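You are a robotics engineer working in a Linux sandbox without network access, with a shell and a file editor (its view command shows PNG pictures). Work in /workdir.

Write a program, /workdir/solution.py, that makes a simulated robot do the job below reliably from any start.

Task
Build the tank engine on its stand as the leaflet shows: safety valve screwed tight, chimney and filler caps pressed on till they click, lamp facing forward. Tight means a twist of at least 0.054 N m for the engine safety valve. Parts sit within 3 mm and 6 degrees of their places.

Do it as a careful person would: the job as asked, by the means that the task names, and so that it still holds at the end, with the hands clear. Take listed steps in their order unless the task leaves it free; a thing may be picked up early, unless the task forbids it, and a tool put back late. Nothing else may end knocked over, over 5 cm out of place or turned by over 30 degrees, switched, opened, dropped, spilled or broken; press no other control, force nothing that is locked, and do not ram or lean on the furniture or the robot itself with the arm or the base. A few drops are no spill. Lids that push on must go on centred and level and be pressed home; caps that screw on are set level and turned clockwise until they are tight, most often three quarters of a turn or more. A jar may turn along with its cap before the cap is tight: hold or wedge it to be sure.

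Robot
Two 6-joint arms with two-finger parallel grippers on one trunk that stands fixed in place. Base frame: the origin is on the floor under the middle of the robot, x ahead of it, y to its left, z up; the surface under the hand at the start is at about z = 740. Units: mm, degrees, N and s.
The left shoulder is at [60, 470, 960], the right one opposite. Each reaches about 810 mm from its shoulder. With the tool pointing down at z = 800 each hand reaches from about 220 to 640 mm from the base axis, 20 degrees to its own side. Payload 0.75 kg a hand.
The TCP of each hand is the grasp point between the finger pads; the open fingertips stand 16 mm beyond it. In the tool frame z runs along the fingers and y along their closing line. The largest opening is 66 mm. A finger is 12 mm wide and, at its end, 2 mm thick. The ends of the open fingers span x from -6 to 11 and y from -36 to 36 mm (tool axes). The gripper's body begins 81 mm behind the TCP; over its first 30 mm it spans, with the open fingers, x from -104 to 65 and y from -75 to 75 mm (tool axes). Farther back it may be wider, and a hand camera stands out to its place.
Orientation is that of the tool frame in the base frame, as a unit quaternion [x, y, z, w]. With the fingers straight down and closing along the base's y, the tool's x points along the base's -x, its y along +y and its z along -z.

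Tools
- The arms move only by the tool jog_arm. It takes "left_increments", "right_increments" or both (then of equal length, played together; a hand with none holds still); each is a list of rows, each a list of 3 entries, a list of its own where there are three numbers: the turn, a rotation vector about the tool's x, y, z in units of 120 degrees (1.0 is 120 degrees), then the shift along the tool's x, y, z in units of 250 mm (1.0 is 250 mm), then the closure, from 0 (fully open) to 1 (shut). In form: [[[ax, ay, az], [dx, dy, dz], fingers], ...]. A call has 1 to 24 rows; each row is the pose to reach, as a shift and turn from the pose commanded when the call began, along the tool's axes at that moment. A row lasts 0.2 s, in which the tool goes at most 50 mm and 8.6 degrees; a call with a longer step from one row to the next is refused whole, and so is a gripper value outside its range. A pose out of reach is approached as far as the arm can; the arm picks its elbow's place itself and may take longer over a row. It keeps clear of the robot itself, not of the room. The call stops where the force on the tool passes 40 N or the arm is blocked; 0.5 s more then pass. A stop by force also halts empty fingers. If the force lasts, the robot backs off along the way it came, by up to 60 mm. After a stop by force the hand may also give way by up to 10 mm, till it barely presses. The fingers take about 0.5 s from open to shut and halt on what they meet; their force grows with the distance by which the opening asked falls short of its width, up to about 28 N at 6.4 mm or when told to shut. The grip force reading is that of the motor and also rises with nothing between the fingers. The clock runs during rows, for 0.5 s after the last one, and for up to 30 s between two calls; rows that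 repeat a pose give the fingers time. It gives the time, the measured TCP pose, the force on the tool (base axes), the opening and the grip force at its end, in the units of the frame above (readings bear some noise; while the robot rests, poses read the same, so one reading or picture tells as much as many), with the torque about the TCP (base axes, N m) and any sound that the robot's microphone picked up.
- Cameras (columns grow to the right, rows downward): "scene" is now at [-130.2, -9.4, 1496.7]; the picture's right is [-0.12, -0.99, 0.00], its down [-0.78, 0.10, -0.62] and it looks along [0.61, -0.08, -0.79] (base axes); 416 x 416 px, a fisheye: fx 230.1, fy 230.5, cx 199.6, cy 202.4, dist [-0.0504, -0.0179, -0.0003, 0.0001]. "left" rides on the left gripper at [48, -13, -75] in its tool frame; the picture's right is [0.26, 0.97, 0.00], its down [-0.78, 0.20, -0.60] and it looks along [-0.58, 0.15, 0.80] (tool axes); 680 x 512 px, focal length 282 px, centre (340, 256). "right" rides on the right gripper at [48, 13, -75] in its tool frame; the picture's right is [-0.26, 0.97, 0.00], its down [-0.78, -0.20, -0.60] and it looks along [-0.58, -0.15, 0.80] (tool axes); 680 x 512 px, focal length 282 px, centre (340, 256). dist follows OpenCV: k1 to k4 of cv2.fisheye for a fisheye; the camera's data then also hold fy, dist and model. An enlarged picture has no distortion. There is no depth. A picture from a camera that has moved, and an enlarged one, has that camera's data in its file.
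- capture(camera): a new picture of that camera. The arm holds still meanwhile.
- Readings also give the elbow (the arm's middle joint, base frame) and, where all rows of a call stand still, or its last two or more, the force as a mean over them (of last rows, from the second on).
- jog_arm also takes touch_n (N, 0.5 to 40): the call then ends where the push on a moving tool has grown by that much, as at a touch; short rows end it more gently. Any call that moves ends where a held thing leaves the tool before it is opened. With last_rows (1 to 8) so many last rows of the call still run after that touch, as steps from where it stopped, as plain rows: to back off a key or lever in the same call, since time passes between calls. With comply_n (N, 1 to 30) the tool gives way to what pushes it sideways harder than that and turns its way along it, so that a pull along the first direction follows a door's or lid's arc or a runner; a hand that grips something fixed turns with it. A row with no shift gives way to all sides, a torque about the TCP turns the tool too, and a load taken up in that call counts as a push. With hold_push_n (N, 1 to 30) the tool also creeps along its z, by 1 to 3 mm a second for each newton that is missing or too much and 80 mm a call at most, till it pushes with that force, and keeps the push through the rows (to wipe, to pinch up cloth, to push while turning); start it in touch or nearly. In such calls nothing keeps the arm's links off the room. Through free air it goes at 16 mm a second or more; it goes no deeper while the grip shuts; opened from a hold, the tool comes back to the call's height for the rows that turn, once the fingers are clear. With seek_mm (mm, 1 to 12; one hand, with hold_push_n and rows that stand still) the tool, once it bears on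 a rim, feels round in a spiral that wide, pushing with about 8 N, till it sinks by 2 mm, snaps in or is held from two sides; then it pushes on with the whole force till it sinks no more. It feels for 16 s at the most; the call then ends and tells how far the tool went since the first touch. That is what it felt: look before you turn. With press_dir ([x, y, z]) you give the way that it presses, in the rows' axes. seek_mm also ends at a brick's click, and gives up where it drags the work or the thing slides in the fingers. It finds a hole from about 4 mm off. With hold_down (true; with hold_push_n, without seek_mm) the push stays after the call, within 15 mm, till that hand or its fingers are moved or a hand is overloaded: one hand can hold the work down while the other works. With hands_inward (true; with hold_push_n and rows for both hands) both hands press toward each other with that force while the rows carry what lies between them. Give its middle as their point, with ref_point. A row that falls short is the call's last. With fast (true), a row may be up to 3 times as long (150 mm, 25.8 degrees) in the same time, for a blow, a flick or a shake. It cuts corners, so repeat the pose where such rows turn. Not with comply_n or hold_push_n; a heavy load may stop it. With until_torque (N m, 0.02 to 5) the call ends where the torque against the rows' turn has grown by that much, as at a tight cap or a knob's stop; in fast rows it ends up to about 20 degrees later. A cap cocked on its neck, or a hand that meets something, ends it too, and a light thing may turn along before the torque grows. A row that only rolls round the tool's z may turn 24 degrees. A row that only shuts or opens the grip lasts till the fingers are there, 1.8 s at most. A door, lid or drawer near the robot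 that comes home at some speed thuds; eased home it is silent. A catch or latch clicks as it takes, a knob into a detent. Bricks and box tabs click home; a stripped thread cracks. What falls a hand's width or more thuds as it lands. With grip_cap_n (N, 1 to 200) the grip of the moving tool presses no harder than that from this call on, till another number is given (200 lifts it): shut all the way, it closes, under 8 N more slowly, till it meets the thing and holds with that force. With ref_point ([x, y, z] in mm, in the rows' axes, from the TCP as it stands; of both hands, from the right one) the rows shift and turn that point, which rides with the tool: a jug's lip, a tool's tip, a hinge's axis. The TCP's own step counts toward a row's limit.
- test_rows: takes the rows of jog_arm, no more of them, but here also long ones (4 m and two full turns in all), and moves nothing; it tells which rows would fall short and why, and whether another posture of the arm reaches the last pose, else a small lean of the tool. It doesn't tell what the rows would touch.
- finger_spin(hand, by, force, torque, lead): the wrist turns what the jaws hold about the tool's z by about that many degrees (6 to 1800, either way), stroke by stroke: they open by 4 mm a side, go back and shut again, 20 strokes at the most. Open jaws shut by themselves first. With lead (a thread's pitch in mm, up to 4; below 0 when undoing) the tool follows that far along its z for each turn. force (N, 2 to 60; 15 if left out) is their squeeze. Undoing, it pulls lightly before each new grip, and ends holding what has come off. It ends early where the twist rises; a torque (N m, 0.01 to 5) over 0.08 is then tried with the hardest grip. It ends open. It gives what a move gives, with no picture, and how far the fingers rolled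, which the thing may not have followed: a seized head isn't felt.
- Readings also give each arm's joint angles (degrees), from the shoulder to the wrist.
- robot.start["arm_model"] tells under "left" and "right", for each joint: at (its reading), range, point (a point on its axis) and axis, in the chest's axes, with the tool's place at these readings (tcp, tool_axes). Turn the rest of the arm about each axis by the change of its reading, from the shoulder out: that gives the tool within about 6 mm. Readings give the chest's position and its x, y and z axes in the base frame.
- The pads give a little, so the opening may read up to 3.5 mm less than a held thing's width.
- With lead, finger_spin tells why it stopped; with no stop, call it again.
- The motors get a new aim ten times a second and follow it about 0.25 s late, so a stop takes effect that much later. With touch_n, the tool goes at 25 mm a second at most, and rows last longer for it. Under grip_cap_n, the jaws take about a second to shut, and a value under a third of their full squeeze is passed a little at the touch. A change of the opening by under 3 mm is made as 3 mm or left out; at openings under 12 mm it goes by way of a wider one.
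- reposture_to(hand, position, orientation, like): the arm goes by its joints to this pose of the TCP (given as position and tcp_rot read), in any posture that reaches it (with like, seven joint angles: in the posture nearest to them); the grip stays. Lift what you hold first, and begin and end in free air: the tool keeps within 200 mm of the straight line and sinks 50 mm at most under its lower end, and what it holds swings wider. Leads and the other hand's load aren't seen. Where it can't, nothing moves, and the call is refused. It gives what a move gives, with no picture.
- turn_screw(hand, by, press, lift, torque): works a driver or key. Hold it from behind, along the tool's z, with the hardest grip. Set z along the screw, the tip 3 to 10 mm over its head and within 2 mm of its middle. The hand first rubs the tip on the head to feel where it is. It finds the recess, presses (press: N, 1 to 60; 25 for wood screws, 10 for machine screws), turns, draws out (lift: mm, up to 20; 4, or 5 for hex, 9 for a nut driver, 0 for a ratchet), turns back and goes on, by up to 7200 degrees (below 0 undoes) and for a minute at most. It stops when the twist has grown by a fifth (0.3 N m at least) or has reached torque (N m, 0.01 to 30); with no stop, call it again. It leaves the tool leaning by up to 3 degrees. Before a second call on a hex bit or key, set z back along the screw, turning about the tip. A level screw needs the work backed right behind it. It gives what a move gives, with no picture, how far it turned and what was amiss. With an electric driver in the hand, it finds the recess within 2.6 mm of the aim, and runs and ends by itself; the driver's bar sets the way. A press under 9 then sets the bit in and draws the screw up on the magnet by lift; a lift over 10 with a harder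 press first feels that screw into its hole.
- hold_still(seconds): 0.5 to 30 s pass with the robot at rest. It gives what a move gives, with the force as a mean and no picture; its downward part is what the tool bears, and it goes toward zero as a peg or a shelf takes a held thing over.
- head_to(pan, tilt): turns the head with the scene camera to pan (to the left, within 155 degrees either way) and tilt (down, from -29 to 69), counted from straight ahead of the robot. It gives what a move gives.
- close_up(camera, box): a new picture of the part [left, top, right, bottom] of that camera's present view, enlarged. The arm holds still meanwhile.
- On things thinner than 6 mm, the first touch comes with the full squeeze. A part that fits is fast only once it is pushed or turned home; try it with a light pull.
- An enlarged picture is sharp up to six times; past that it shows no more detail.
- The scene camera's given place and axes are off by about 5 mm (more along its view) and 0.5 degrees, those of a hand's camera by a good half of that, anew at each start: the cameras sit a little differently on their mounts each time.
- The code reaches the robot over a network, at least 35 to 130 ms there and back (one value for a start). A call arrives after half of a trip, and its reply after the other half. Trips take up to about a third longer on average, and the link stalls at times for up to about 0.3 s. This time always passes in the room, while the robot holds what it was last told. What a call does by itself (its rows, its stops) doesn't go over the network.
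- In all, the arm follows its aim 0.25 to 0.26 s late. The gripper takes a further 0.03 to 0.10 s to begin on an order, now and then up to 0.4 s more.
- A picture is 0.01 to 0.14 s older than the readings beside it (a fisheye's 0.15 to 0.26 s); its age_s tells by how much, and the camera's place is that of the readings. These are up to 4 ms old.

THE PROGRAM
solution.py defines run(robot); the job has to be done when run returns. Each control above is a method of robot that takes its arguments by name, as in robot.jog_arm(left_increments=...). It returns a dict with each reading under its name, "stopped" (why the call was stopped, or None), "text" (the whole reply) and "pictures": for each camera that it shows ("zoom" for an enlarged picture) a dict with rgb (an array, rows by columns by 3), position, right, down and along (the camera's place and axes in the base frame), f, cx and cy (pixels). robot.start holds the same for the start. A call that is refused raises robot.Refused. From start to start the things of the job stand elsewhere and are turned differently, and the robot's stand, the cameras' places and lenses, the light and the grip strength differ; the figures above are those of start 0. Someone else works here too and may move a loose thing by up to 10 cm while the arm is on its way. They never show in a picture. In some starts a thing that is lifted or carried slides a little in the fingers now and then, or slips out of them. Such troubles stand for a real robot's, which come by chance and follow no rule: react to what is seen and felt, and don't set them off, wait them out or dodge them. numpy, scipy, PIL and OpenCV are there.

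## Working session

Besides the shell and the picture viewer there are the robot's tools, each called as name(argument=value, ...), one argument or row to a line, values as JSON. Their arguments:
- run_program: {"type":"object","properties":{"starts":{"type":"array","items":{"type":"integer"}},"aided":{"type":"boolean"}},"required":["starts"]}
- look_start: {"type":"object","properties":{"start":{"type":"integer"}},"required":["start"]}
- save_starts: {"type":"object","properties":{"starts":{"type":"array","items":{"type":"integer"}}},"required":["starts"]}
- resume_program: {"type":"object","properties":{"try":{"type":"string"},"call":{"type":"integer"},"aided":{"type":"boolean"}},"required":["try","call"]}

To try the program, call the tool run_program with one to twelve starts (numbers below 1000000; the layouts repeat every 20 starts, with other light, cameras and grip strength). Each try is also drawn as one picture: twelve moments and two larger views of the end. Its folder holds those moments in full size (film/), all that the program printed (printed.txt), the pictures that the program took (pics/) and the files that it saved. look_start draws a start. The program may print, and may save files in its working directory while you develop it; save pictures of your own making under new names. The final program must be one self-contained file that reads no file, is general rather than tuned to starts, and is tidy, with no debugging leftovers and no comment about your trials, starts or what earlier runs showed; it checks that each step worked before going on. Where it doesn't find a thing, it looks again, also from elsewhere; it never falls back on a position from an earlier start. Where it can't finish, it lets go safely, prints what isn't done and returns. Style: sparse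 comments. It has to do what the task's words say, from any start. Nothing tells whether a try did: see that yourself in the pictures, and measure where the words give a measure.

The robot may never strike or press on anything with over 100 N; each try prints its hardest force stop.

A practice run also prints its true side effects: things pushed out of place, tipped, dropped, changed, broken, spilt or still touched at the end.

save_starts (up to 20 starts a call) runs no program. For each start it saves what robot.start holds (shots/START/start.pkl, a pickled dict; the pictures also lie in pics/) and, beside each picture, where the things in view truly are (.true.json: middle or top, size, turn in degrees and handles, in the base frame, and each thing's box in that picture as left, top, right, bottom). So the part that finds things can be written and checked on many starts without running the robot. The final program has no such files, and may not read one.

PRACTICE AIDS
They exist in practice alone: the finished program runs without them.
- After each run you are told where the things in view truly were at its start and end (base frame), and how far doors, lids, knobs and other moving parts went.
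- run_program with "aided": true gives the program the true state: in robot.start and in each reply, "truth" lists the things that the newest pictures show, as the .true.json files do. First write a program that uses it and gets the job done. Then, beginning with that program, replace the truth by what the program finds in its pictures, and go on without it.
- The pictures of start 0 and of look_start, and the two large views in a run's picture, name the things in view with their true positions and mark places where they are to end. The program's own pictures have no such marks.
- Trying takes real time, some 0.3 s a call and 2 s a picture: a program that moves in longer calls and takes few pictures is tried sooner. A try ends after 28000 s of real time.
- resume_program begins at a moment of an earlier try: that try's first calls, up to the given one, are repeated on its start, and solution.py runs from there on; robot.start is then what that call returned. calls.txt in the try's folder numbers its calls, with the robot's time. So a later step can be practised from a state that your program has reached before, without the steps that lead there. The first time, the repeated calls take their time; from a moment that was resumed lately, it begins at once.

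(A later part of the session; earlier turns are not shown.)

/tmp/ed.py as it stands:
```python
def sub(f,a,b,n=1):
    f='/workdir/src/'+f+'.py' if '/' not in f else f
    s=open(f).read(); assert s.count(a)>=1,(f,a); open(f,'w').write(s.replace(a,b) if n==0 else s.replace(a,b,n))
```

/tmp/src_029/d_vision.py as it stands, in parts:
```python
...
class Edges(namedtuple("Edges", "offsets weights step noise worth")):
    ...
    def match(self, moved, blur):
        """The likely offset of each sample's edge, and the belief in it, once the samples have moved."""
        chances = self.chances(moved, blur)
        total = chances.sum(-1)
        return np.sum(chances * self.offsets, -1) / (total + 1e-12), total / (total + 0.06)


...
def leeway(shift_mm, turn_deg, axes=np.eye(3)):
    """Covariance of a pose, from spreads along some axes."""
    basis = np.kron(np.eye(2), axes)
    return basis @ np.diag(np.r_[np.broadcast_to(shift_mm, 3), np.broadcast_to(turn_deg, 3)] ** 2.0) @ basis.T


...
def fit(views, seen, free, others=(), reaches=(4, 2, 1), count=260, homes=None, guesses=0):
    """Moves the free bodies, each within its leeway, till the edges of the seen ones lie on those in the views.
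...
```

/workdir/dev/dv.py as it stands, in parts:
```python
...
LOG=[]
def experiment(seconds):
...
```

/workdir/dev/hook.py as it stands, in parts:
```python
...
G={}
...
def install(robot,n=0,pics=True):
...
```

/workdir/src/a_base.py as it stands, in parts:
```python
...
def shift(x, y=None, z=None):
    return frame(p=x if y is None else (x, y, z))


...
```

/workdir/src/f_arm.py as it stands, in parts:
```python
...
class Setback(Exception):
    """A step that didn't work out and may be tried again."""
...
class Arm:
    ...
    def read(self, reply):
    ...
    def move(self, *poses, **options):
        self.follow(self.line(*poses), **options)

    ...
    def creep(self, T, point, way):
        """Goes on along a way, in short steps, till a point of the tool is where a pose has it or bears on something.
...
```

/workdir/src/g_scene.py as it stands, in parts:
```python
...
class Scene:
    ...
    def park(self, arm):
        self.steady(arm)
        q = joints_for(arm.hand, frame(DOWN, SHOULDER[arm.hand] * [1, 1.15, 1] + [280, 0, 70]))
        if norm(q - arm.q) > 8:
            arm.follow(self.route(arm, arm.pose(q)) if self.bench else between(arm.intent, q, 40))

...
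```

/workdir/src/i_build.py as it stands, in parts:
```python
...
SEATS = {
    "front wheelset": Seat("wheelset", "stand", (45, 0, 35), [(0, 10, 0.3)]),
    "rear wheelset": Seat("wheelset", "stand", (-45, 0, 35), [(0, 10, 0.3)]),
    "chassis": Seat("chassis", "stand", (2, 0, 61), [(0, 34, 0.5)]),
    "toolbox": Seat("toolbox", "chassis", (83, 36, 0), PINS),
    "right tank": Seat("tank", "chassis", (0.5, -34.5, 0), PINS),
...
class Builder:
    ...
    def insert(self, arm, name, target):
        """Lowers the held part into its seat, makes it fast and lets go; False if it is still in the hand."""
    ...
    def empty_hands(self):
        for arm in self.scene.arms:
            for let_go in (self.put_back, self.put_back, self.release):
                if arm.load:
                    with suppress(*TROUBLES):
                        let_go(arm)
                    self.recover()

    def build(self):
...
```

```bash
cd /workdir; cat src/h_plan.py; head -20 src/a_base.py
```

```text
from g_scene import *


# ---------------------------------------------------------------- ways to hold a part

TIP = np.array([2.8, 0, 17.0])
Grasps = namedtuple("Grasps", "tool width cost")
# Where on the pad a part is met: aside of its middle line and behind its tip, and a cost.
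BITES = ((0, 5.5, 0), (0, 3, 0.6), (3, 3, 1.6), (-3, 3, 1.6))
PLAIN = ("wheelset", "chassis", "toolbox", "sand dome", "steam dome", "bunker", "gas tank", "cab")


def level_axis(degrees):
    return about("z", degrees)[:, 1]


def rolled_axis(degrees):
    return about("x", degrees)[:, 1]


def pinches(kind):
    """Where a part can be pinched: the middle, the closing line, the width there and a cost."""
    X, Y, Z = np.eye(3)
    turns, rolls = range(0, 180, 15), (0, -12, 12, -24, 24, -36, 36, -48, 48)
    return {
        "wheelset": [((0, 0, 0), X, 7, 0)],
        "chassis": [((3, s * 31, -3.5), Y, 30, 0) for s in SIDES],
        "toolbox": [((0, 0, 9), Y, 15.5, 0), ((0, 0, 9), X, 30.5, 0.3), ((0, 0, 9), Z, 17.6, 1)],
        "tank": [((x, 0, 19), Y, 21, abs(x) / 25) for x in (-42, -28, -14, 0, 14, 28, 42)]
                + [((40, 0, 32.5), level_axis(a), 7.7, 8) for a in (45, 90, 135)] + [((0, 0, 14.5), Z, 29, 2)],
        "lamp": [((0, 0, 13), level_axis(a), 14, 0) for a in range(-45, 46, 15)] + [((0, 0, 12.5), Z, 25, 2)]
                + [((0.7, 0, 13), level_axis(a), 16, 1.5) for a in range(60, 121, 15)] + [((0, 0, 3.5), level_axis(a), 14, 2) for a in turns],
        "smokebox": [((0, 0, 36), rolled_axis(a), 48, abs(a) / 30) for a in rolls]
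                    + [((2, y, z), X, 39.5, 1) for y, z in ((0, 51), (11, 36), (-11, 36))]
                    + [((0, 0, z), level_axis(a), 9.6, z / 2 - 30) for z in (65.5, 67.5) for a in turns],
        "boiler": [((x, 0, 36), rolled_axis(a), 42, abs(x) / 20 + abs(a) / 30) for x in (-35, -5, 8, 36) for a in rolls]
                  + [((3, 0, 62), level_axis(a), 13, 3) for a in turns] + [((-33, 0, 61.5), level_axis(a), 16, 5) for a in turns]
                  + [((3, 0, 41), Z, 52, 3)],
        "valve": [((0, 0, 14), Y, 16, 0), ((0, 0, 18), Y, 16, 0.3), ((0, 0, 2.5), Y, 16, 3), ((0, 0, 8.5), Z, 30.6, 2)],
        "sand dome": [((0, 0, 9), Y, 20.8, 0)],
        "steam dome": [((0, 0, 11), Y, 24.9, 0)],
        "bunker": [((0, y, 25), X, 18.5, abs(y) / 25) for y in (-16, 0, 16)] + [((0, 0, 22), Y, 60, 1.5)],
        "gas tank": [((0, 0, z), Y, 25.5, abs(z - 26) / 25) for z in (18, 26, 33)],
        "cab": [((0, y, z), X, 45, abs(y) / 25) for y, z in ((0, 74), (0, 58), (-9, 74), (9, 74), (-30, 45), (30, 45))]
               + [((x, s * 42.75, 79), Y, 2.5, 4) for x in (-9, 0, 9) for s in SIDES]
               + [((s * 21.25, 0, 77), X, 2.5, 3) for s in SIDES] + [((x, s * 43, 21.4), Z, 42.8, 4) for x in (-4, 0, 4) for s in SIDES],
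        "roof": [((0, 0, 20), X, 17.8, 0), ((0, 0, 20), Y, 17.8, 0.3)] + [((0, y, 10), X, 53, 1 + abs(y) / 25) for y in (-20, 0, 20)],
        "cap": [((0, 0, 6.5), Y, 15, 0), ((0, 0, 8.5), Y, 15, 0.6), ((0, 0, 10.3), Y, 15, 1.5), ((0, 0, 6.1), Z, 12.3, 2)],
        "chimney": [((0, 0, z), Y, 15.5, abs(z - 26) / 20) for z in (16, 24, 31)] + [((0, 0, 44), Y, 21.6, 2), ((0, 0, 24), Z, 48, 3)],
    }[kind]


@cache
def grasps(kind):
    """Poses of the tool in a part's frame at which the pads, and nothing else, meet the part."""
    part, found = Body(kind, SHAPES[kind], np.eye(4)), []
    for middle, axis, width, cost in pinches(kind):
        x = unit(np.cross(axis, UP if abs(axis[2]) < 0.9 else [1, 0, 0]))
        flips = [axis] if kind in ROUND and not axis[2] else [axis, -axis]
        leans = np.arange(-180, 180, 5.0)
        if kind == "wheelset" or kind in ROUND and axis[2]:
            leans = leans[np.abs(leans) < (16 if kind == "wheelset" else 6)]
        for y in flips:
            z = rot(np.multiply.outer(leans, axis)) @ np.cross(x, -axis)
            R = np.stack([np.cross(y, z), np.broadcast_to(y, z.shape), z], -1)
            for aside, bite, toll in BITES[:4 if kind == "cap" else 1 if kind in PLAIN else 2]:
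                T = frame(R, middle - R @ (TIP + [aside, 0, -bite]))
                T = T[hand_gaps(T, width + 2.4, [part], 3.0) > -0.6] if width < 63 else T
                T = T[pad_gaps(T, width, part) > -0.7]
                found += [(pose, width, cost + toll) for pose in T]
    return Grasps(*map(np.array, zip(*found)))


def pad_gaps(T, width, part):
    points = hand_points(T, width)[:, HAND_POINTS[:, 2] > -12]
    return gaps(points, np.zeros(points.shape[1]), [part], 3.0)


# ---------------------------------------------------------------- plans to bring a part to its place

Leg = namedtuple("Leg", "cost arm grasp width spare source target final")
PICK_SPARE, DROP_SPARE, REGRASP = 11, 4, 4
HAVENS = np.array([(290, 0), (370, 0)] + [(x, s * y) for s in SIDES for x, y in ((390, 130), (420, 330), (560, 260))])
CELL = 4


def strain(arm, T, rise, weight=0, slack=0):
    """How awkward tool poses are for an arm, also when raised; infinite where it can't take them."""
    cost = (angle(T[..., :3, 2], -UP) / 45) ** 2 + (angle(T[..., :3, :3] @ arm.camera.local[:3, 2], -UP) / 70) ** 2
    for q, spare in ((arm.joints(T), slack), (arm.joints(shift(0, 0, rise) @ T), slack + 5)):
        room = np.minimum(q - Q_LOW, Q_HIGH - q)
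        cost = cost + np.maximum(1 - room / [5, 10, 26 + 30 * weight, 15, 12, 10], 0) ** 2 @ [1, 1, 2.5, 1, 1, 1]
        cost = np.where((room + np.multiply.outer(spare, [0.5, 0.1, 1, 0.5, 0.3, 0.5])).min(-1) > 0, cost, np.inf)
    if weight > 0.2:
        cost = cost + 5 * np.maximum(overload(arm.hand, arm.joints(T), weight) + 0.2, 0)
    wrist = (T[..., :3, 3] - WRIST * T[..., :3, 2] - SHOULDER[arm.hand])[..., :2]
    return np.where(norm(wrist) > 200, cost, np.inf)


def crowding(gap):
    cost = 0.5 * np.maximum(1 - gap / 12, 0) + 3 * np.maximum(1 - gap / 4, 0) ** 2 + 8 * np.maximum(0.5 - gap, 0)
    return np.where(gap > -1.2, cost, np.inf)


def cheapest(options):
    """Of some tuples of arrays that begin with a cost for each arm and grasp, the entries of least cost."""
    columns = [np.array(column) for column in zip(*options)]
    best = (columns[0].argmin(0), *np.indices(columns[0].shape[1:]))
    return [column[best] for column in columns]


def stances(kind):
    """Poses, on a top at height 0, in which a part may be put down on its way."""
    turns, heights = rests(SHAPES[kind])
    if kind == "wheelset":
        return [shift(0, 0, 21)]
    poses = [] if kind == "valve" else [shift(0, 0, -SHAPES[kind].low[2])]
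    ups = turns[np.argmin(np.abs(turns[:, 2, 2])), 2:] if kind in ROUND else np.vstack([np.eye(3)[:2], -np.eye(3)[:2]])
    for up in () if kind in ("chassis", "roof") else ups:
        k = np.argmax(turns[:, 2] @ up)
        if angle(turns[k, 2], up) < 16:
            poses.append(frame(turns[k], heights[k] * UP - turns[k] @ SHAPES[kind].middle))
    return poses


def floor_plan(scene, obstacles):
    """Cells of the board and the table, with their distance from any thing and from any edge."""
    low, size = np.array([-620, -200]), (110, 310)
    taken, edges = np.zeros(size, np.uint8), np.ones(size, np.uint8)

    def outline(corners):
        return cv2.convexHull(np.int32(np.round((corners[:, :2] - low) / CELL)))

    for body in obstacles:
        corners = apply(inv(scene.bench.T) @ body.T, body.shape.corners)
        if body.kind in ("table", "board"):
            cv2.polylines(edges, [outline(corners)], True, 0)
        else:
            for piece in np.split(corners, body.shape.first_corner[1:]):
                cv2.fillConvexPoly(taken, outline(piece), 1)
    x, y = np.meshgrid(low[0] + CELL * np.arange(size[1]), low[1] + CELL * np.arange(size[0]))
    level = np.where((np.abs(x) < 380) & (np.abs(y - 45) < 155), 0, -9)
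    return np.stack([x, y, level], -1), [CELL * cv2.distanceTransform(free, cv2.DIST_L2, 5) for free in (1 - taken, edges)]


class Planner:
    """Finds the cheapest chain of picks and put-downs, by either arm, that ends at a part's seat.

    Ghosts are the parts that will be on the engine by the time this one is due."""

    def __init__(self, scene, part, seat, rise, ghosts=(), ignored=()):
        self.scene, self.part, self.seat, self.rise = scene, part, seat, rise
        self.twins, self.weight = symmetries(part.kind, 48), WEIGHTS.get(part.kind, 0)
        self.obstacles, self.ghosts = scene.obstacles(part, *ignored), list(ghosts)
        self.holder = next((arm for arm in scene.arms if arm.load is part), None)
        self.grasps = grasps(part.kind)
        if self.holder:
            held = inv(part.local)[None], [self.holder.width], [np.inf]
            self.grasps = Grasps(*map(np.concatenate, zip(self.grasps, held)))

    def holds(self, pose, spare, rise, obstacles, wanted=True, sweep=0):
        """For each arm and grasp: the least cost of it on the part at a pose, and the twin of that pose that gives it.

        With a sweep, so many twins to either side count too. The grasp that a hand has now is judged leniently."""
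        tool, width, toll = self.grasps
        poses = pose @ self.twins
        T = poses[None] @ tool[:, None]
        steep = (T[..., 2, 2] < -0.25) & np.reshape(wanted, (-1, 1))
        cost = np.full((2,) + steep.shape, np.inf)
        for k, arm in enumerate(self.scene.arms):
            cost[k, steep] = strain(arm, T[steep], rise, self.weight, 3 * np.isinf(toll)[np.nonzero(steep)[0]])
        able = np.isfinite(cost).any(0)
        g = np.nonzero(able)[0]
        cost[:, able] += crowding(hand_gaps(T[able], np.minimum(width + spare, OPEN)[g], obstacles, 12.0) + np.isinf(toll)[g])
        cost = np.max([np.roll(cost, step, 2) for step in range(-sweep, sweep + 1)], 0)
        return cost.min(2), poses[cost.argmin(2)]

    def picks(self, obstacles, shunned=()):
        """For each arm and grasp: the least cost of picking the part up, the pose that it's taken for, and the spare opening.

        Where no good grasp is in reach, the pads may twist a light part into one."""
        part, found = self.part, []
        tries = [(0, PICK_SPARE, 0), (0, 5, 1.5)] + [(s * a, PICK_SPARE + a / 3, 2 + a / 8) for a in (12, 24, 36, 48) for s in SIDES]
        for twist, spare, toll in tries[:2 if part.kind == "chassis" or not self.scene.grounds(part) else None]:
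            if found and min(cost.min() for cost, *_ in found) < toll + 2.5:
                break
            cost, poses = self.holds(turned(part.T, about("z", twist), part.middle), spare, 15, obstacles)
            k, g = np.nonzero(np.isfinite(cost))
            T = poses[k, g] @ self.grasps.tool[g]
            if twist:
                cost[k, g] += crowding(hand_gaps(T, np.minimum(self.grasps.width[g] + spare, OPEN), [part], 4.0))
            for arm, failed in shunned:
                cost[k, g] += 5 * (k == self.scene.arms.index(arm)) * (np.sum(T[:, :3, :3] * failed[:3, :3], (1, 2)) > 2.9)
            found.append((cost + toll + self.grasps.cost, poses, np.full(cost.shape, spare)))
        return cheapest(found)

    def drops(self, seat, obstacles):
        """For each arm and grasp: the least cost of bringing the part to its seat, and the pose that it has there.

        The valve needs room for a stroke. A cap may be let go of higher up, or aslant, on its neck."""
        tries = [(np.eye(4), 0, 0)]
        if self.part.kind == "valve":
            tries = [(np.eye(4), 6, 0), (np.eye(4), 4, 1.5), (np.eye(4), 2, 5)]
        if self.part.kind == "cap":
            tries += [(frame(about("x", a), 2.5 * UP), 0, 1.5 + a ** 2 / 36) for a in (0, 6, -6, 12, -12)]
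        found = []
        for change, sweep, toll in tries:
            cost, poses = self.holds(seat @ change, 10 if sweep else DROP_SPARE, self.rise, obstacles, sweep=sweep)
            found.append((cost + toll, poses))
        return cheapest(found)

    def in_place(self):
        """How to take hold of the part again where it stands in its socket, or None."""
        cost, poses = self.drops(self.part.T, self.obstacles)
        k, g = np.unravel_index((cost + self.grasps.cost).argmin(), cost.shape)
        leg = Leg(cost[k, g], self.scene.arms[k], self.grasps.tool[g], self.grasps.width[g], 10, poses[k, g], poses[k, g], True)
        return leg if np.isfinite(leg.cost) else None

    def blocker(self):
        """A loose part that makes this one much harder to pick up, or None."""
        loose = [other for other in self.scene.loose if other is not self.part]
        crowded = self.picks(self.obstacles)[0].min()
        if crowded > 9:
            cost, poses, spares = self.picks([body for body in self.obstacles if body not in loose])
            k, g = np.unravel_index(cost.argmin(), cost.shape)
            if cost[k, g] < crowded - 7:
                T, opening = (poses[k, g] @ self.grasps.tool[g])[None], min(self.grasps.width[g] + spares[k, g], OPEN)
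                return min(loose, key=lambda other: hand_gaps(T, opening, [other])[0])
        return None

    def stages(self):
        """Poses for putting the part down, with the cost of each arm and grasp there, heeding only the top below."""
        scene, (tool, width, _) = self.scene, self.grasps
        floor = Body("board", SHAPES["board"], np.eye(4))
        cells, (room, inland) = floor_plan(scene, self.obstacles + self.ghosts)
        places = apply(scene.bench.T, cells)
        remote = norm(places[None, ..., :2] - HAVENS[:, None, None])
        for stance in stances(self.part.kind):
            upright = self.part.kind in ROUND and stance[2, 2] > 0.99
            local = (stance @ self.twins)[None] @ tool[:, None]
            cost = np.full(local.shape[:2], np.inf)
            steep = local[..., 2, 2] < -0.5
            cost[steep] = crowding(hand_gaps(local[steep], np.minimum(width + PICK_SPARE, OPEN)[np.nonzero(steep)[0]], [floor], 12.0))
            g, s = np.nonzero(np.isfinite(cost))
            for yaw in frame(about("z", np.arange(0, 1 if upright else 360, 20))) if len(g) else ():
                foot = np.round(apply(yaw @ stance, hull_corners(self.part.shape))[:, :2] / CELL).astype(np.int32)
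                middle = np.abs(foot).max()
                kernel = cv2.fillConvexPoly(np.zeros((2 * middle + 1,) * 2, np.uint8), cv2.convexHull(foot + middle), 1)
                clear, level = (cv2.erode(x, kernel, borderValue=0) for x in (room, inland))
                worth = np.where((clear > 10) & (level > 6), np.minimum(clear, 55) + np.minimum(level, 20), -np.inf) - 0.6 * remote
                for k in {np.argmax(w) for w in worth if np.isfinite(w.max())}:
                    pose = scene.bench.T @ shift(cells.reshape(-1, 3)[k]) @ yaw
                    costs = np.full((2, len(tool)), np.inf, np.float32)
                    for row, arm in zip(costs, scene.arms):
                        np.minimum.at(row, g, strain(arm, pose @ local[g, s], 15, self.weight) + cost[g, s])
                    yield pose @ stance, costs + np.float32(max(1 - clear.ravel()[k] / 40, 0))

    def first_leg(self, shunned=(), early=False):
        """What to do next with the part, or None; early, it only goes to where it can be fetched from later."""
        scene, grasp, later = self.scene, self.grasps, self.obstacles + self.ghosts
        if self.holder:
            first = np.full((2, len(grasp.tool)), np.inf)
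            first[scene.arms.index(self.holder), -1] = 0
            sources, spares = np.broadcast_to(self.part.T, first.shape + (4, 4)), np.full(first.shape, PICK_SPARE)
        else:
            first, sources, spares = self.picks(self.obstacles, shunned)

        def leg(entry, targets, rest, final):
            k, g = np.unravel_index((first + entry).argmin(), first.shape)
            return Leg(first[k, g] + entry[k, g] + rest, scene.arms[k], grasp.tool[g], grasp.width[g], spares[k, g],
                       sources[k, g], targets[k, g], final)

        last, targets = self.drops(self.seat, later)
        best = leg(last, targets, np.inf if early else 0, True)
        stages = list(self.stages()) if best.cost > (25 if self.holder else 10) and np.isfinite(first).any() else []
        costs, checked = np.float32([cost for _, cost in stages]), {}
        for _ in range(80 if stages else 0):
            onward = last
            for _ in range(3):
                rest = (costs + np.float32(grasp.cost + onward)).min((1, 2)) + REGRASP
                onward = np.minimum(last, (costs + rest[:, None, None]).min(0))
            total = (np.float32(first) + costs).min((1, 2)) + rest
            i = total.argmin()
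            if not total[i] < best.cost:
                break
            if i in checked:
                best = leg(costs[i], checked[i], rest[i], False)
                break
            costs[i], checked[i] = self.holds(stages[i][0], PICK_SPARE, 15, later, np.isfinite(costs[i]).any(0))
        return best if np.isfinite(best.cost) else None
"""Builds the model tank engine on its stand, in the order of its leaflet."""
import re
from collections import namedtuple
from contextlib import suppress
from functools import cache

import cv2
import numpy as np
from scipy.linalg import block_diag
from scipy.spatial import ConvexHull
from scipy.spatial.transform import Rotation

HANDS = ("left", "right")
UP = np.array([0.0, 0.0, 1.0])
RANDOM = np.random.default_rng(1)


# ---------------------------------------------------------------- frames

def rot(vector):
```

```bash
cd /workdir; cat src/d_vision.py | sed -n 150,306p
```

```text
        length = np.cumsum(norm(np.cross(run[k], ray)) / np.sum(ray * ray, 1))
        total = length[-1] if len(k) else 0
        count = min(count, int(total * view.f / 2))
        place = (np.arange(count) + 0.5) / max(count, 1) * total
        i = np.searchsorted(length, place)
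        k, share = k[i], 1 - (length[i] - place) / np.diff(length, prepend=0)[i]
        points = start[k] + run[k] * share[:, None] + shape.inset[k]
        across = unit(np.cross(run[k], points - eye))
        across *= np.where(np.einsum("nkj,nj->n", shape.sides[k], across) < 0, -1, 1)[:, None]
        distance = norm(points - eye)
        both = points - shape.inset[k] + across * np.array([-0.1, 0.1])[:, None, None]
        hit, face = (x.reshape(2, -1) for x in shape.cast(eye, both.reshape(-1, 3)))
        paints = np.where(face < 0, -1, shape.face_paints[face])
        behind = (hit[1] - 1) * distance
        flush = np.sum(shape.face_normals[face[0]] * shape.face_normals[face[1]], 1) > 0.75
        seam = flush & (paints[0] == paints[1]) & (behind < 1.5)
        keep = np.flatnonzero((behind > -1) & (face[0] >= 0) & ~seam & (paints != COAL).all(0))
        points = apply(T, points[keep])
        hit, paint = first_hit(view.eye, apply(T, both[1, keep]), others)
        beyond = (hit - 1) * distance[keep]
        outer = np.where(beyond < behind[keep], paint, paints[1, keep])
        clear = (beyond > -1) & view.holds(view.project(points), 3)
        keep = keep[clear]
        self.body, self.view, self.segment, self.share = body, view, k[keep], share[keep]
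        self.points, self.across, self.distance = points[clear], across[keep] @ T[:3, :3].T, distance[keep]
        self.inner, self.outer = paints[0, keep], outer[clear]
        self.spacing = total / max(count, 1) * self.distance

    def search(self, reach):
        """Looks across each sample for the three likeliest edges: their offsets (mm) and weights."""
        view, n = self.view, len(self.points)
        uv = view.project(self.points)
        sideways = view.project(self.points + 0.1 * self.across) * 10 - uv * 10
        tangent = unit(np.cross(self.across, self.points - view.eye))
        lengthways = view.project(self.points + 0.1 * tangent) * 10 - uv * 10
        pixel = 1 / norm(sideways)
        step = np.maximum(reach * self.distance / np.median(self.distance) / 10, 0.7 * pixel)
        grid = (uv[:, None, None] + np.arange(-14, 15)[:, None] * (sideways * step[:, None])[:, None, None]
                + np.array([-1.5, 0, 1.5])[:, None, None] * (lengthways * step[:, None])[:, None, None])
        rgb = view.colours(grid, np.median(step / pixel))
        mean = (rgb[:, 0] + rgb[:, 1] + rgb[:, 2]) / 3
        line = mean @ TONE_AXES.T
        slope = norm(line[:, 4:] + 2 * line[:, 3:-1] - 2 * line[:, 1:-3] - line[:, :-4]) / 3
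        skew = norm((rgb[:, 2, 3:-3] - rgb[:, 0, 3:-3]) @ TONE_AXES.T) * 0.8
        before, here, after = slope[:, :-2], slope[:, 1:-1], slope[:, 2:]
        faint = 0.055 * (line[:, :-6, 0] + line[:, 6:, 0] + 40)
        weight = (here > before) * (here >= after) * here ** 2 / (here ** 2 + faint ** 2)
        weight *= (here ** 2 / (here ** 2 + skew ** 2 + 1e-9)) ** 2 * view.holds(grid[:, 1, 3:-3])
        own = paint_chance(mean, self.inner[:, None])
        weight *= (0.2 + 0.8 * own[:, :-6]) * (1 - 0.7 * own[:, 6:] * (self.inner != self.outer)[:, None])
        best = np.arange(n)[:, None], np.argsort(-weight, 1)[:, :3]
        fine = (before - after)[best] / np.minimum(2 * (before - 2 * here + after)[best], -1e-9)
        self.edges = Edges((best[1] - 11 + np.clip(fine, -1, 1)) * step[:, None], weight[best], step,
                           np.hypot(0.1, np.maximum(0.4 * pixel, 0.3 * step)),
                           np.minimum(self.spacing / 3, 1) * np.minimum(0.7 / pixel, 1) ** 3)
        return self

    def borne_out(self, blur=1.0):
        """The length of the edges that lie where they should."""
        return self.spacing @ self.edges.match(np.zeros(len(self.points)), blur)[1]

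    def lever(self, body):
        """How far the samples move across for a shift (mm) and a turn (degrees) of a body."""
        sign = self.body.rides_on(body) - self.view.camera.rides_on(body)
        return sign * np.hstack([self.across, np.radians(np.cross(self.points - body.middle, self.across))])


def leeway(shift_mm, turn_deg, axes=np.eye(3)):
    """Covariance of a pose, from spreads along some axes."""
    basis = np.kron(np.eye(2), axes)
    return basis @ np.diag(np.r_[np.broadcast_to(shift_mm, 3), np.broadcast_to(turn_deg, 3)] ** 2.0) @ basis.T


def offset(body, T):
    """Shift of a body's middle, and its turn, from another pose of it."""
    return np.r_[body.middle - body.at(T).middle, rotvec(body.T[:3, :3] @ T[:3, :3].T)]


def nudge(body, change):
    body.T = shift(change[:3]) @ turned(body.T, rot(change[3:]), body.middle)


def outlines(views, seen, others, reach, count):
    found = []
    for view in views:
        for body in seen:
            screens = [b for b in (*seen, *others, *view.screens) if b is not body]
            line = Outline(body, view, screens, count)
            if len(line.points) > 5:
                found.append(line.search(reach))
    return found


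def fit(views, seen, free, others=(), reaches=(4, 2, 1), count=260, homes=None, guesses=0):
    """Moves the free bodies, each within its leeway, till the edges of the seen ones lie on those in the views.

    Of so many guesses the best are followed up. Returns the covariance of each free body's pose."""
    bodies = list(free)
    homes = {body: body.local for body in bodies} | (homes or {})
    spread = block_diag(*[free[body] for body in bodies])
    prior = np.linalg.inv(spread)
    for reach in reaches:
        lines = outlines(views, seen, others, reach, count)
        if not lines:
            break
        edges = Edges(*[np.concatenate([getattr(line.edges, name) for line in lines]) for name in Edges._fields])
        lever = np.vstack([np.hstack([line.lever(body) for body in bodies]) for line in lines])
        away = np.concatenate([offset(b, b.carrier.T @ homes[b] if b.carrier else homes[b]) for b in bodies])

        def merit(changes, blur):
            seen_so = np.log(edges.chances(changes @ lever.T, blur).sum(-1) + 0.06) @ edges.worth
            return seen_so - 0.5 * np.sum((changes + away) @ prior * (changes + away), -1)

        changes = np.zeros((1, len(prior)))
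        if guesses:
            tries = 1.5 * RANDOM.multivariate_normal(np.zeros(len(prior)), spread, guesses) - away
            changes = np.vstack([changes, tries[np.argsort(-merit(tries, 2.5))[:11]]])
        for blur in (5, 3.5, 2.5, 1.7, 1.2, 0.8, 0.8)[2 if guesses else 0:]:
            offsets, belief = edges.match(changes @ lever.T, blur)
            pulls = lever.T * (belief * edges.worth / (edges.noise ** 2 + (0.5 * blur * edges.step) ** 2))[:, None]
            normals = prior + pulls @ lever
            changes = np.linalg.solve(normals, pulls @ offsets[..., None] - (prior @ away)[:, None])[..., 0]
        best, guesses = np.argmax(merit(changes, 1)), 0
        spread = np.linalg.inv(normals[best])
        for k, body in enumerate(bodies):
            nudge(body, changes[best, 6 * k:6 * k + 6])
    return {body: spread[6 * k:6 * k + 6, 6 * k:6 * k + 6] for k, body in enumerate(bodies)}


Evidence = namedtuple("Evidence", "total match share")


def evidence(views, body, others):
    """How much speaks for a body at its pose, how well it matches (0 to 1) and how much of it is in sight."""
    points, normals, piece, area = body.shape.skin(1500)
    points, normals, paints = apply(body.T, points), normals @ body.T[:3, :3].T, body.shape.paints[piece]
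    total, painted, edged, share = 0.0, np.zeros(2), np.zeros(2), 0.0
    for view in views:
        screens = [b for b in (*others, *view.screens) if b is not body]
        facing = np.sum(normals * unit(view.eye - points), 1)
        i = np.flatnonzero(facing > 0.15)
        i = i[in_sight(view.eye, points[i], [body])]
        hit, behind = first_hit(view.eye, points[i], screens)
        uv = view.project(points[i])
        weight = facing[i] * area * (hit > 1 - 1.5 / norm(points[i] - view.eye)) * view.holds(uv)
        share = max(share, weight.sum() / (facing[i].sum() * area + 1e-9))
        if weight.sum() == 0:
            continue
        rgb = view.colours(uv[:, None])[:, 0]
        own = paint_chance(rgb, paints[i])
        rare = (np.bincount(paints[i], facing[i]) / facing[i].sum() + 0.03)[paints[i]] ** -0.5
        total += weight * rare @ (own - 0.5 * paint_chance(rgb, behind) - 0.35) / 3
        painted += weight @ own, weight.sum()
        for line in outlines([view], [body], screens, 1.2, 300):
            total += line.borne_out() - 0.4 * line.spacing.sum()
            edged += line.borne_out(), line.spacing.sum()
    return Evidence(total, np.sqrt(painted[0] * edged[0] / (painted[1] * edged[1] + 1e-9)), share)
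```

```bash
cd /workdir; cat > /tmp/loads.py <<'E'
import re,glob,numpy as np,collections,sys
D=collections.defaultdict(list)
for f in sorted(glob.glob('runs/%s_*/trace.txt'%sys.argv[1])+glob.glob('runs/%s_*/*/trace.txt'%sys.argv[1])):
    for l in open(f):
        m=re.match(r'\d+ \d+s   load (.*?) (True|False) m (\S+) sh \S+ \[(.*?)\]',l)
        if m: D[m[1]].append([float(m[3])]+eval(m[4]).__class__(eval(m[4])).__iter__().__reduce__()[1][0].__class__(eval(m[4])).__add__(()) .__class__(eval(m[4])).__getitem__(slice(None)).__class__(eval(m[4])).__len__()*[0][:0]+list(eval(m[4])))
for k,v in D.items():
    v=np.array(v); print('%-11s n%3d m %.2f'%(k,len(v),np.median(v[:,0])),'med|.|',np.median(np.abs(v[:,1:]),0).round(1),'p90',np.percentile(np.abs(v[:,1:]),90,0).round(1))
E
sed -i 's/^        if m: D.*/        if m: D[m[1]].append([float(m[3])]+list(eval(m[4])))/' /tmp/loads.py; python3 /tmp/loads.py 029
```

```text
chimney     n 42 m 0.73 med|.| [0.1 0.  0.2 0.3 0.4 0.2] p90 [0.2 0.1 0.6 0.8 0.9 0.6]
smokebox    n 36 m 0.79 med|.| [0.2 0.1 0.2 0.2 0.2 0.2] p90 [0.6 0.1 0.8 0.8 2.2 0.6]
wheelset    n 53 m 0.73 med|.| [0.2 0.  0.3 0.3 0.4 0.2] p90 [0.9 0.1 1.2 0.8 2.  0.4]
chassis     n 35 m 0.83 med|.| [0.1 0.1 0.1 0.2 0.1 0.1] p90 [1.3 0.2 0.8 0.9 1.  0.3]
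toolbox     n 28 m 0.80 med|.| [0.2 0.1 0.4 0.3 1.2 0.1] p90 [0.4 0.3 2.  1.1 3.6 0.9]
tank        n 47 m 0.82 med|.| [0.1 0.1 0.2 0.8 0.3 0.3] p90 [0.4 0.7 0.5 3.1 0.6 1.6]
boiler      n 36 m 0.80 med|.| [0.2 0.1 0.2 0.2 0.2 0.1] p90 [1.2 0.2 0.6 0.6 2.6 0.4]
valve       n 20 m 0.56 med|.| [0.2 0.1 0.3 0.8 0.4 1. ] p90 [0.5 0.2 1.4 1.6 2.  2.3]
sand dome   n 14 m 0.81 med|.| [0.1 0.  0.3 0.2 0.2 0.2] p90 [0.3 0.1 0.7 0.5 0.5 0.4]
steam dome  n 18 m 0.72 med|.| [0.1 0.  0.2 0.2 0.2 0.2] p90 [0.6 0.1 1.  0.9 0.9 0.6]
bunker      n 25 m 0.73 med|.| [0.5 0.1 0.4 0.3 0.6 0.3] p90 [4.2 0.5 1.4 1.3 2.4 0.6]
gas tank    n 22 m 0.62 med|.| [0.2 0.1 0.4 0.1 0.4 0.1] p90 [0.5 0.3 0.8 0.4 1.2 0.5]
cab         n 24 m 0.71 med|.| [0.1 0.1 0.1 0.1 0.1 0.1] p90 [0.9 0.5 0.8 0.2 0.4 0.4]
roof        n 19 m 0.79 med|.| [0.1 0.  0.2 0.4 0.2 0.1] p90 [0.2 0.3 0.7 0.8 0.8 0.2]
cap         n 49 m 0.70 med|.| [0.1 0.1 0.1 0.1 0.1 0.1] p90 [0.7 0.2 0.5 0.3 1.1 0.2]
lamp        n 34 m 0.73 med|.| [0.1 0.  0.1 0.4 0.1 1.2] p90 [0.4 0.3 0.6 1.7 0.5 4.9]
```

```bash
cd /workdir; grep -h -E "load bunker|SEATED bunker|bunker:" runs/029_*/trace.txt | cut -c1-190; ls runs/029_start0
```

```text
659 1092s   load bunker True m 0.77 sh 1.00 [-0.6, 0.1, 0.1, -0.2, 0.3, -0.7] w 59.20 truth-me [-6.6, 3.1, 0.3] t90 y178.0
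663 1100s   load bunker True m 0.84 sh 1.00 [0.6, -0.2, -0.6, 0.1, -0.6, 0.5] w 59.20 truth-me [-8.0, 2.6, -1.5] t0 y-91.0
673 1111s SEATED bunker m 0.84 [-0.1, -0.0, -1.0] [0.3, 0.6, -0.2] hd -91 views 1 truth-me [-8.0, 3.4, 0.2] t0 y-91.0 cpu 100 wall 1750
774 1365s   load bunker True m 0.75 sh 1.00 [-0.1, -0.2, 0.1, -1.2, -0.6, -0.0] w 18.30 truth-me [-4.0, 1.2, -3.4] t2 y73.0
778 1372s   load bunker True m 0.69 sh 1.00 [0.1, 0.1, -0.4, -0.2, 0.9, 0.1] w 18.30 truth-me [-2.5, 2.5, -4.5] t0 y-90.0
793 1388s SEATED bunker m 0.74 [-0.3, -0.8, -0.4] [-0.1, 1.3, 0.5] hd -89 views 2 truth-me [-2.2, 1.9, -0.4] t0 y-90.0 cpu 54 wall 2256
790 1443s   load bunker True m 0.86 sh 1.00 [-0.7, -0.2, 0.2, 0.8, 2.7, 0.3] w 59.20 truth-me [7.9, 1.1, -1.2] t90 y-17.0
793 1448s   load bunker True m 0.86 sh 1.00 [0.3, -0.0, -0.2, -0.9, -1.7, -0.9] w 59.20 truth-me [6.3, -1.9, -1.5] t91 y-100.0
810 1469s   load bunker True m 0.87 sh 1.00 [-0.3, -0.1, -0.0, -0.1, -0.2, -0.4] w 59.20 truth-me [7.1, -1.0, -1.1] t90 y-3.0
813 1474s   load bunker True m 0.88 sh 1.00 [0.5, 0.0, -0.3, -0.1, -0.5, -0.2] w 59.20 truth-me [8.2, -0.7, -3.1] t0 y90.0
825 1488s SEATED bunker m 0.87 [0.2, -0.7, -0.7] [-0.1, 0.4, -0.1] hd -90 views 1 truth-me [8.7, -1.1, -2.2] t0 y90.0 cpu 143 wall 2329
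737 1159s   load bunker True m 0.77 sh 1.00 [-0.2, -0.7, 1.1, 3.0, -1.1, 0.5] w 18.10 truth-me [-9.9, 1.5, -2.7] t1 y-3.0
740 1163s   load bunker True m 0.68 sh 1.00 [0.5, 1.3, -0.4, -4.4, 1.4, -0.5] w 18.10 truth-me [-9.2, 1.7, -4.0] t4 y89.0
749 1176s >>> bunker: the bunker didn't go down
752 1177s   load bunker True m 0.70 sh 1.00 [-0.0, -0.0, -0.3, 0.2, -0.5, -0.1] w 18.10 truth-me [-8.5, 2.4, -3.3] t0 y90.0
767 1192s SEATED bunker m 0.78 [-0.9, -0.8, -0.9] [-0.4, 0.7, 0.3] hd -89 views 2 truth-me [-8.7, 2.2, -0.1] t0 y90.0 cpu 102 wall 1842
710 1073s   load bunker True m 0.77 sh 1.00 [-1.9, -0.6, 2.2, 1.1, -1.1, 0.1] w 18.20 truth-me [-3.3, -2.8, -0.4] t13 y-130.0
714 1081s   load bunker True m 0.72 sh 1.00 [0.7, 0.2, -1.5, 0.5, 1.5, 0.7] w 18.20 truth-me [-4.7, -1.7, -2.8] t3 y89.0
735 1106s SEATED bunker m 0.81 [0.2, -0.2, 0.1] [0.0, 0.8, -0.3] hd -90 views 2 truth-me [-4.7, -1.3, 0.1] t0 y90.0 cpu 139 wall 1643
700 1218s   load bunker True m 0.75 sh 1.00 [0.4, 0.1, -2.4, 1.3, -1.6, 0.2] w 17.90 truth-me [11.2, 5.8, -3.6] t11 y146.0
703 1223s   load bunker True m 0.70 sh 1.00 [-0.1, 0.1, -0.3, -0.1, 0.2, -0.0] w 17.90 truth-me [10.6, 5.7, -4.8] t1 y-90.0
720 1243s SEATED bunker m 0.76 [-0.9, -1.2, -1.3] [-0.1, 1.5, 0.1] hd -90 views 2 truth-me [10.0, 5.7, 0.0] t0 y-90.0 cpu 59 wall 1921
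647 927s   load bunker True m 0.74 sh 1.00 [-1.0, 0.3, 1.1, 0.5, -2.5, -0.3] w 18.10 truth-me [-0.9, 3.4, -4.1] t1 y-10.0
651 936s   load bunker True m 0.71 sh 1.00 [0.6, -0.2, 0.3, 0.7, 2.2, 0.4] w 18.10 truth-me [-1.7, 3.7, -4.5] t2 y-91.0
668 955s SEATED bunker m 0.83 [0.5, -0.3, 0.0] [0.8, 0.4, -0.4] hd -91 views 2 truth-me [-1.6, 2.5, -0.7] t0 y-90.0 cpu 58 wall 1253
425 653s   load bunker True m 0.80 sh 1.00 [-0.1, 0.2, 0.5, 0.3, -0.4, 0.3] w 18.00 truth-me [1.2, -1.9, -4.3] t0 y6.0
429 662s   load bunker False m 0.73 sh 1.00 [4.1, 0.0, 1.0, 0.1, 0.1, 0.0] w 18.00 truth-me [-3.1, -2.2, -5.0] t1 y-90.0
432 664s   load bunker False m 0.68 sh 1.00 [-4.2, -0.1, -0.7, 0.2, 0.2, 0.1] w 18.00 truth-me [1.0, -2.3, -4.0] t1 y-90.0
435 666s   load bunker False m 0.68 sh 1.00 [4.4, 0.3, 0.8, -1.0, -0.2, -0.3] w 18.00 truth-me [-3.1, -1.5, -4.4] t1 y-90.0
438 667s   load bunker False m 0.69 sh 1.00 [-4.4, -0.1, -1.2, -0.3, 0.5, 0.1] w 18.00 truth-me [1.8, -1.2, -4.1] t0 y-90.0
441 669s   load bunker True m 0.65 sh 1.00 [0.1, 0.0, 0.1, 0.3, -0.1, -0.0] w 18.00 truth-me [0.9, -1.0, -4.4] t1 y-90.0
462 698s SEATED bunker m 0.77 [0.7, -0.1, 0.1] [0.2, -0.4, -0.0] hd 90 views 2 truth-me [1.5, -2.3, -1.1] t0 y-90.0 cpu 125 wall 1057
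635 969s   load bunker True m 0.69 sh 1.00 [-0.7, -0.1, 0.8, 1.1, -2.5, 0.3] w 18.00 truth-me [-0.4, -8.8, -4.3] t0 y-89.0
639 976s   load bunker True m 0.67 sh 1.00 [-0.1, 0.1, -0.2, 0.1, -0.1, -0.2] w 18.00 truth-me [0.3, -8.7, -4.9] t2 y90.0
654 992s SEATED bunker m 0.77 [-0.1, -1.3, -1.0] [-0.2, 0.8, -0.0] hd -90 views 2 truth-me [-0.3, -8.7, -1.3] t0 y90.0 cpu 50 wall 1463
calls.txt
film
film.png
log.pkl
o
pics
printed.txt
s
solution.py
trace.txt
watchdog.txt
```

```bash
cd /workdir; cat > /tmp/e1.py <<'E'
import sys; sys.path.insert(0,'/tmp')
from ed import sub
sub('i_build','''        arm.creep(grasp, PAD, -way)
        slack =''','''        if arm.creep(grasp, PAD, -way) > 3.5:
            arm.move(shift(HOVER * way) @ grasp, pace=15)
            raise Setback(f"the fingers didn't get round the {part.kind}")
        slack =''')
sub('i_build','''        aside = RANDOM.normal(0, 0.7, 2) * (self.misses > 0)
''','''        aside = RANDOM.normal(0, 0.7, 2) * (self.misses > 0) + [0, 0.8 * (part.kind == "chassis")]
''')
sub('g_scene','''        fit([near], [part], {part: leeway([1, 0.5, 1], [1.5, 4, 1.5], axes)}, others, (3, 1.5, 1))''',
'''        skew = 0.25 if part.kind in FLAT_SIDED else 1.5
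        fit([near], [part], {part: leeway([1, 0.5, 1], [skew, 4, skew], axes)}, others, (3, 1.5, 1))''')
sub('g_scene','''[2, 10, 2], axes)''','''[skew, 10, skew], axes)''')
sub('g_scene','''PAD = np.array([2.8, 0, 12.5])
''','''PAD = np.array([2.8, 0, 12.5])
FLAT_SIDED = ("toolbox", "tank", "bunker")
''')
E
python3 /tmp/e1.py
cat > dev/pack.py <<'E'
"""python3 dev/pack.py [out]: joins src/*.py into one file"""
import glob,re,sys
text=''
for f in sorted(glob.glob('/workdir/src/[a-i]_*.py')):
    s=open(f).read()
    s=re.sub(r'^from [a-i]_\w+ import \*\n','',s,flags=re.M)
    text+=s.rstrip('\n')+'\n'
text=re.sub(r'\n{4,}','\n\n\n',text)
open(sys.argv[1] if len(sys.argv)>1 else '/workdir/solution.py','w').write(text)
print(len(text.split('\n')),'lines',len(text),'bytes')
E
python3 dev/pack.py /tmp/packed.py; cd /tmp; python3 -c "
import time; t=time.time(); import packed; print(time.time()-t)"; python3 -m pyflakes /tmp/packed.py 2>&1 | head; grep -n "^import\|^from" /tmp/packed.py; awk 'length>135' /tmp/packed.py | wc -l; cat /workdir/dev/dv.py | head -60
```

```text
2538 lines 131646 bytes
0.709169864654541
python3.13: No module named pyflakes
2:import re
3:from collections import namedtuple
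4:from contextlib import suppress
5:from functools import cache
7:import cv2
8:import numpy as np
9:from scipy.linalg import block_diag
10:from scipy.spatial import ConvexHull
11:from scipy.spatial.transform import Rotation
6
import sys,pickle,time,json,glob,os
os.environ['OMP_NUM_THREADS']=os.environ['OPENBLAS_NUM_THREADS']='1'
sys.path.insert(0,'/workdir/src')
from d_vision import *
np.set_printoptions(linewidth=200,suppress=True,precision=2)
NAMES={'wheelset':'wheelset','engine chassis':'chassis','side tank':'tank','smokebox':'smokebox','engine boiler':'boiler','gas tank':'gas tank','engine cab':'cab','coal bunker':'bunker','cab roof':'roof','steam dome':'steam dome','sand dome':'sand dome','head lamp':'lamp','footplate toolbox':'toolbox','engine safety valve':'valve','engine chimney':'chimney','filler cap':'cap'}
def campose(pic): return frame(Rotation.from_matrix(np.array([pic[k] for k in('right','down','along')]).T).as_matrix(),pic['position'])
def mkview(pic,cam,screens=()): return View(pic['rgb'],pic['f'],(pic['cx'],pic['cy']),cam,screens)
def hand_bodies(h,width=66,T=np.eye(4)):
    tool=Body('palm',SHAPES['palm'],T); cam=Camera(camera_mount(h),tool)
    F=[Body('finger',SHAPES['finger'],shift(0,width/2,0),tool),Body('finger',SHAPES['other finger'],shift(0,-width/2,0),tool)]
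    return tool,cam,F
def draw(view,bodies,others=(),scale=1,crop=None,match=True,count=900,gamma=.75,size=None):
    im=view.levels[0]; o=np.zeros(2)
    if crop is not None:
        uv=view.project(apply(crop.T,crop.shape.corners)); c=(uv.min(0)+uv.max(0))/2; r=(uv.max(0)-uv.min(0)).max()*.6+4
        o=c-r; scale=size/(2*r)
        im=cv2.warpAffine(im,np.array([[scale,0,-(o[0]-.5)*scale-.5],[0,scale,-(o[1]-.5)*scale-.5]]),(size,size),flags=cv2.INTER_CUBIC)
    elif scale!=1: im=cv2.resize(im,None,fx=scale,fy=scale,interpolation=cv2.INTER_CUBIC)
    im=(255*(im/255.)**gamma).astype(np.uint8).copy()
    for l in outlines([view],bodies,others,1,count):
        b=l.edges.match(np.zeros(len(l.points)),.8)[1]
        for (u,v),w in zip((view.project(l.points)-o)*scale-.5,b):
            if abs(u)<5000 and abs(v)<5000: cv2.circle(im,(int(u*8),int(v*8)),8,(0,255,255) if w>.5 else (255,0,255),-1,cv2.LINE_AA,3)
    return im
def save(im,f='/workdir/v/a.png'): cv2.imwrite(f,im[:,:,::-1])
def grid(ims,cols,labels=None):
    h=max(i.shape[0] for i in ims); w=max(i.shape[1] for i in ims); ims=[np.pad(i,((0,h-i.shape[0]),(0,w-i.shape[1]),(0,0))) for i in ims]
    for i,t in zip(ims,labels or []): cv2.putText(i,str(t),(3,14),0,.5,(255,255,0),1,cv2.LINE_AA)
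    while len(ims)%cols: ims.append(ims[0]*0)
    return np.vstack([np.hstack(ims[i:i+cols]) for i in range(0,len(ims),cols)])
def truths(L):
    T={}
    for l in L:
        t=l.get('truth') or []
        for x in (t['things'] if isinstance(t,dict) else t):
            if x['name'] in NAMES: T.setdefault((NAMES[x['name']],*np.round(np.array(x['centre'][:2])/8).tolist()),x)
    return list(T.values())
def truth_body(x,az=0):
    k=NAMES[x['name']]; s=SHAPES[k]; R=about('z',x['yaw']+180)
    if k!='wheelset' and x['tilt']>1: R=rot(x['tilt']*np.array([np.cos(np.radians(az)),np.sin(np.radians(az)),0]))@R
    return Body(k,s,frame(R,np.array(x['centre'])-R@s.middle))
def support(views,seen,others=(),count=200):
    L=outlines(views,seen,others,1.2,count)
    return sum(l.borne_out(1.5) for l in L)/max(1e-9,sum(l.spacing.sum() for l in L))
def watchdog(seconds):
    import faulthandler; faulthandler.dump_traceback_later(seconds,exit=True,file=open('watchdog.txt','w'))
LOG=[]
def experiment(seconds):
    def wrap(f):
        def run(robot):
            import traceback; watchdog(seconds)
            try: f(robot)
            except Exception: print(traceback.format_exc()[-900:])
            finally: pickle.dump(LOG,open('log.pkl','wb'))
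        return run
    return wrap
```

```bash
cd /workdir; cat > dev/full.py <<'E'
import sys; sys.path.insert(0,'/workdir/dev')
from hook import *
@experiment(4200)
def run(robot):
    B=G['B']=Builder(install(robot)); LOG.append(G['spy'].texts); B.build()
    B.empty_hands()
    for arm in B.scene.arms: B.scene.park(arm)
    print('undone',[n for n in SEATS if n not in B.fitted])
E
cp dev/full.py solution.py; rm -rf /tmp/src_032; cp -r src /tmp/src_032
```

```text
(no output)
```

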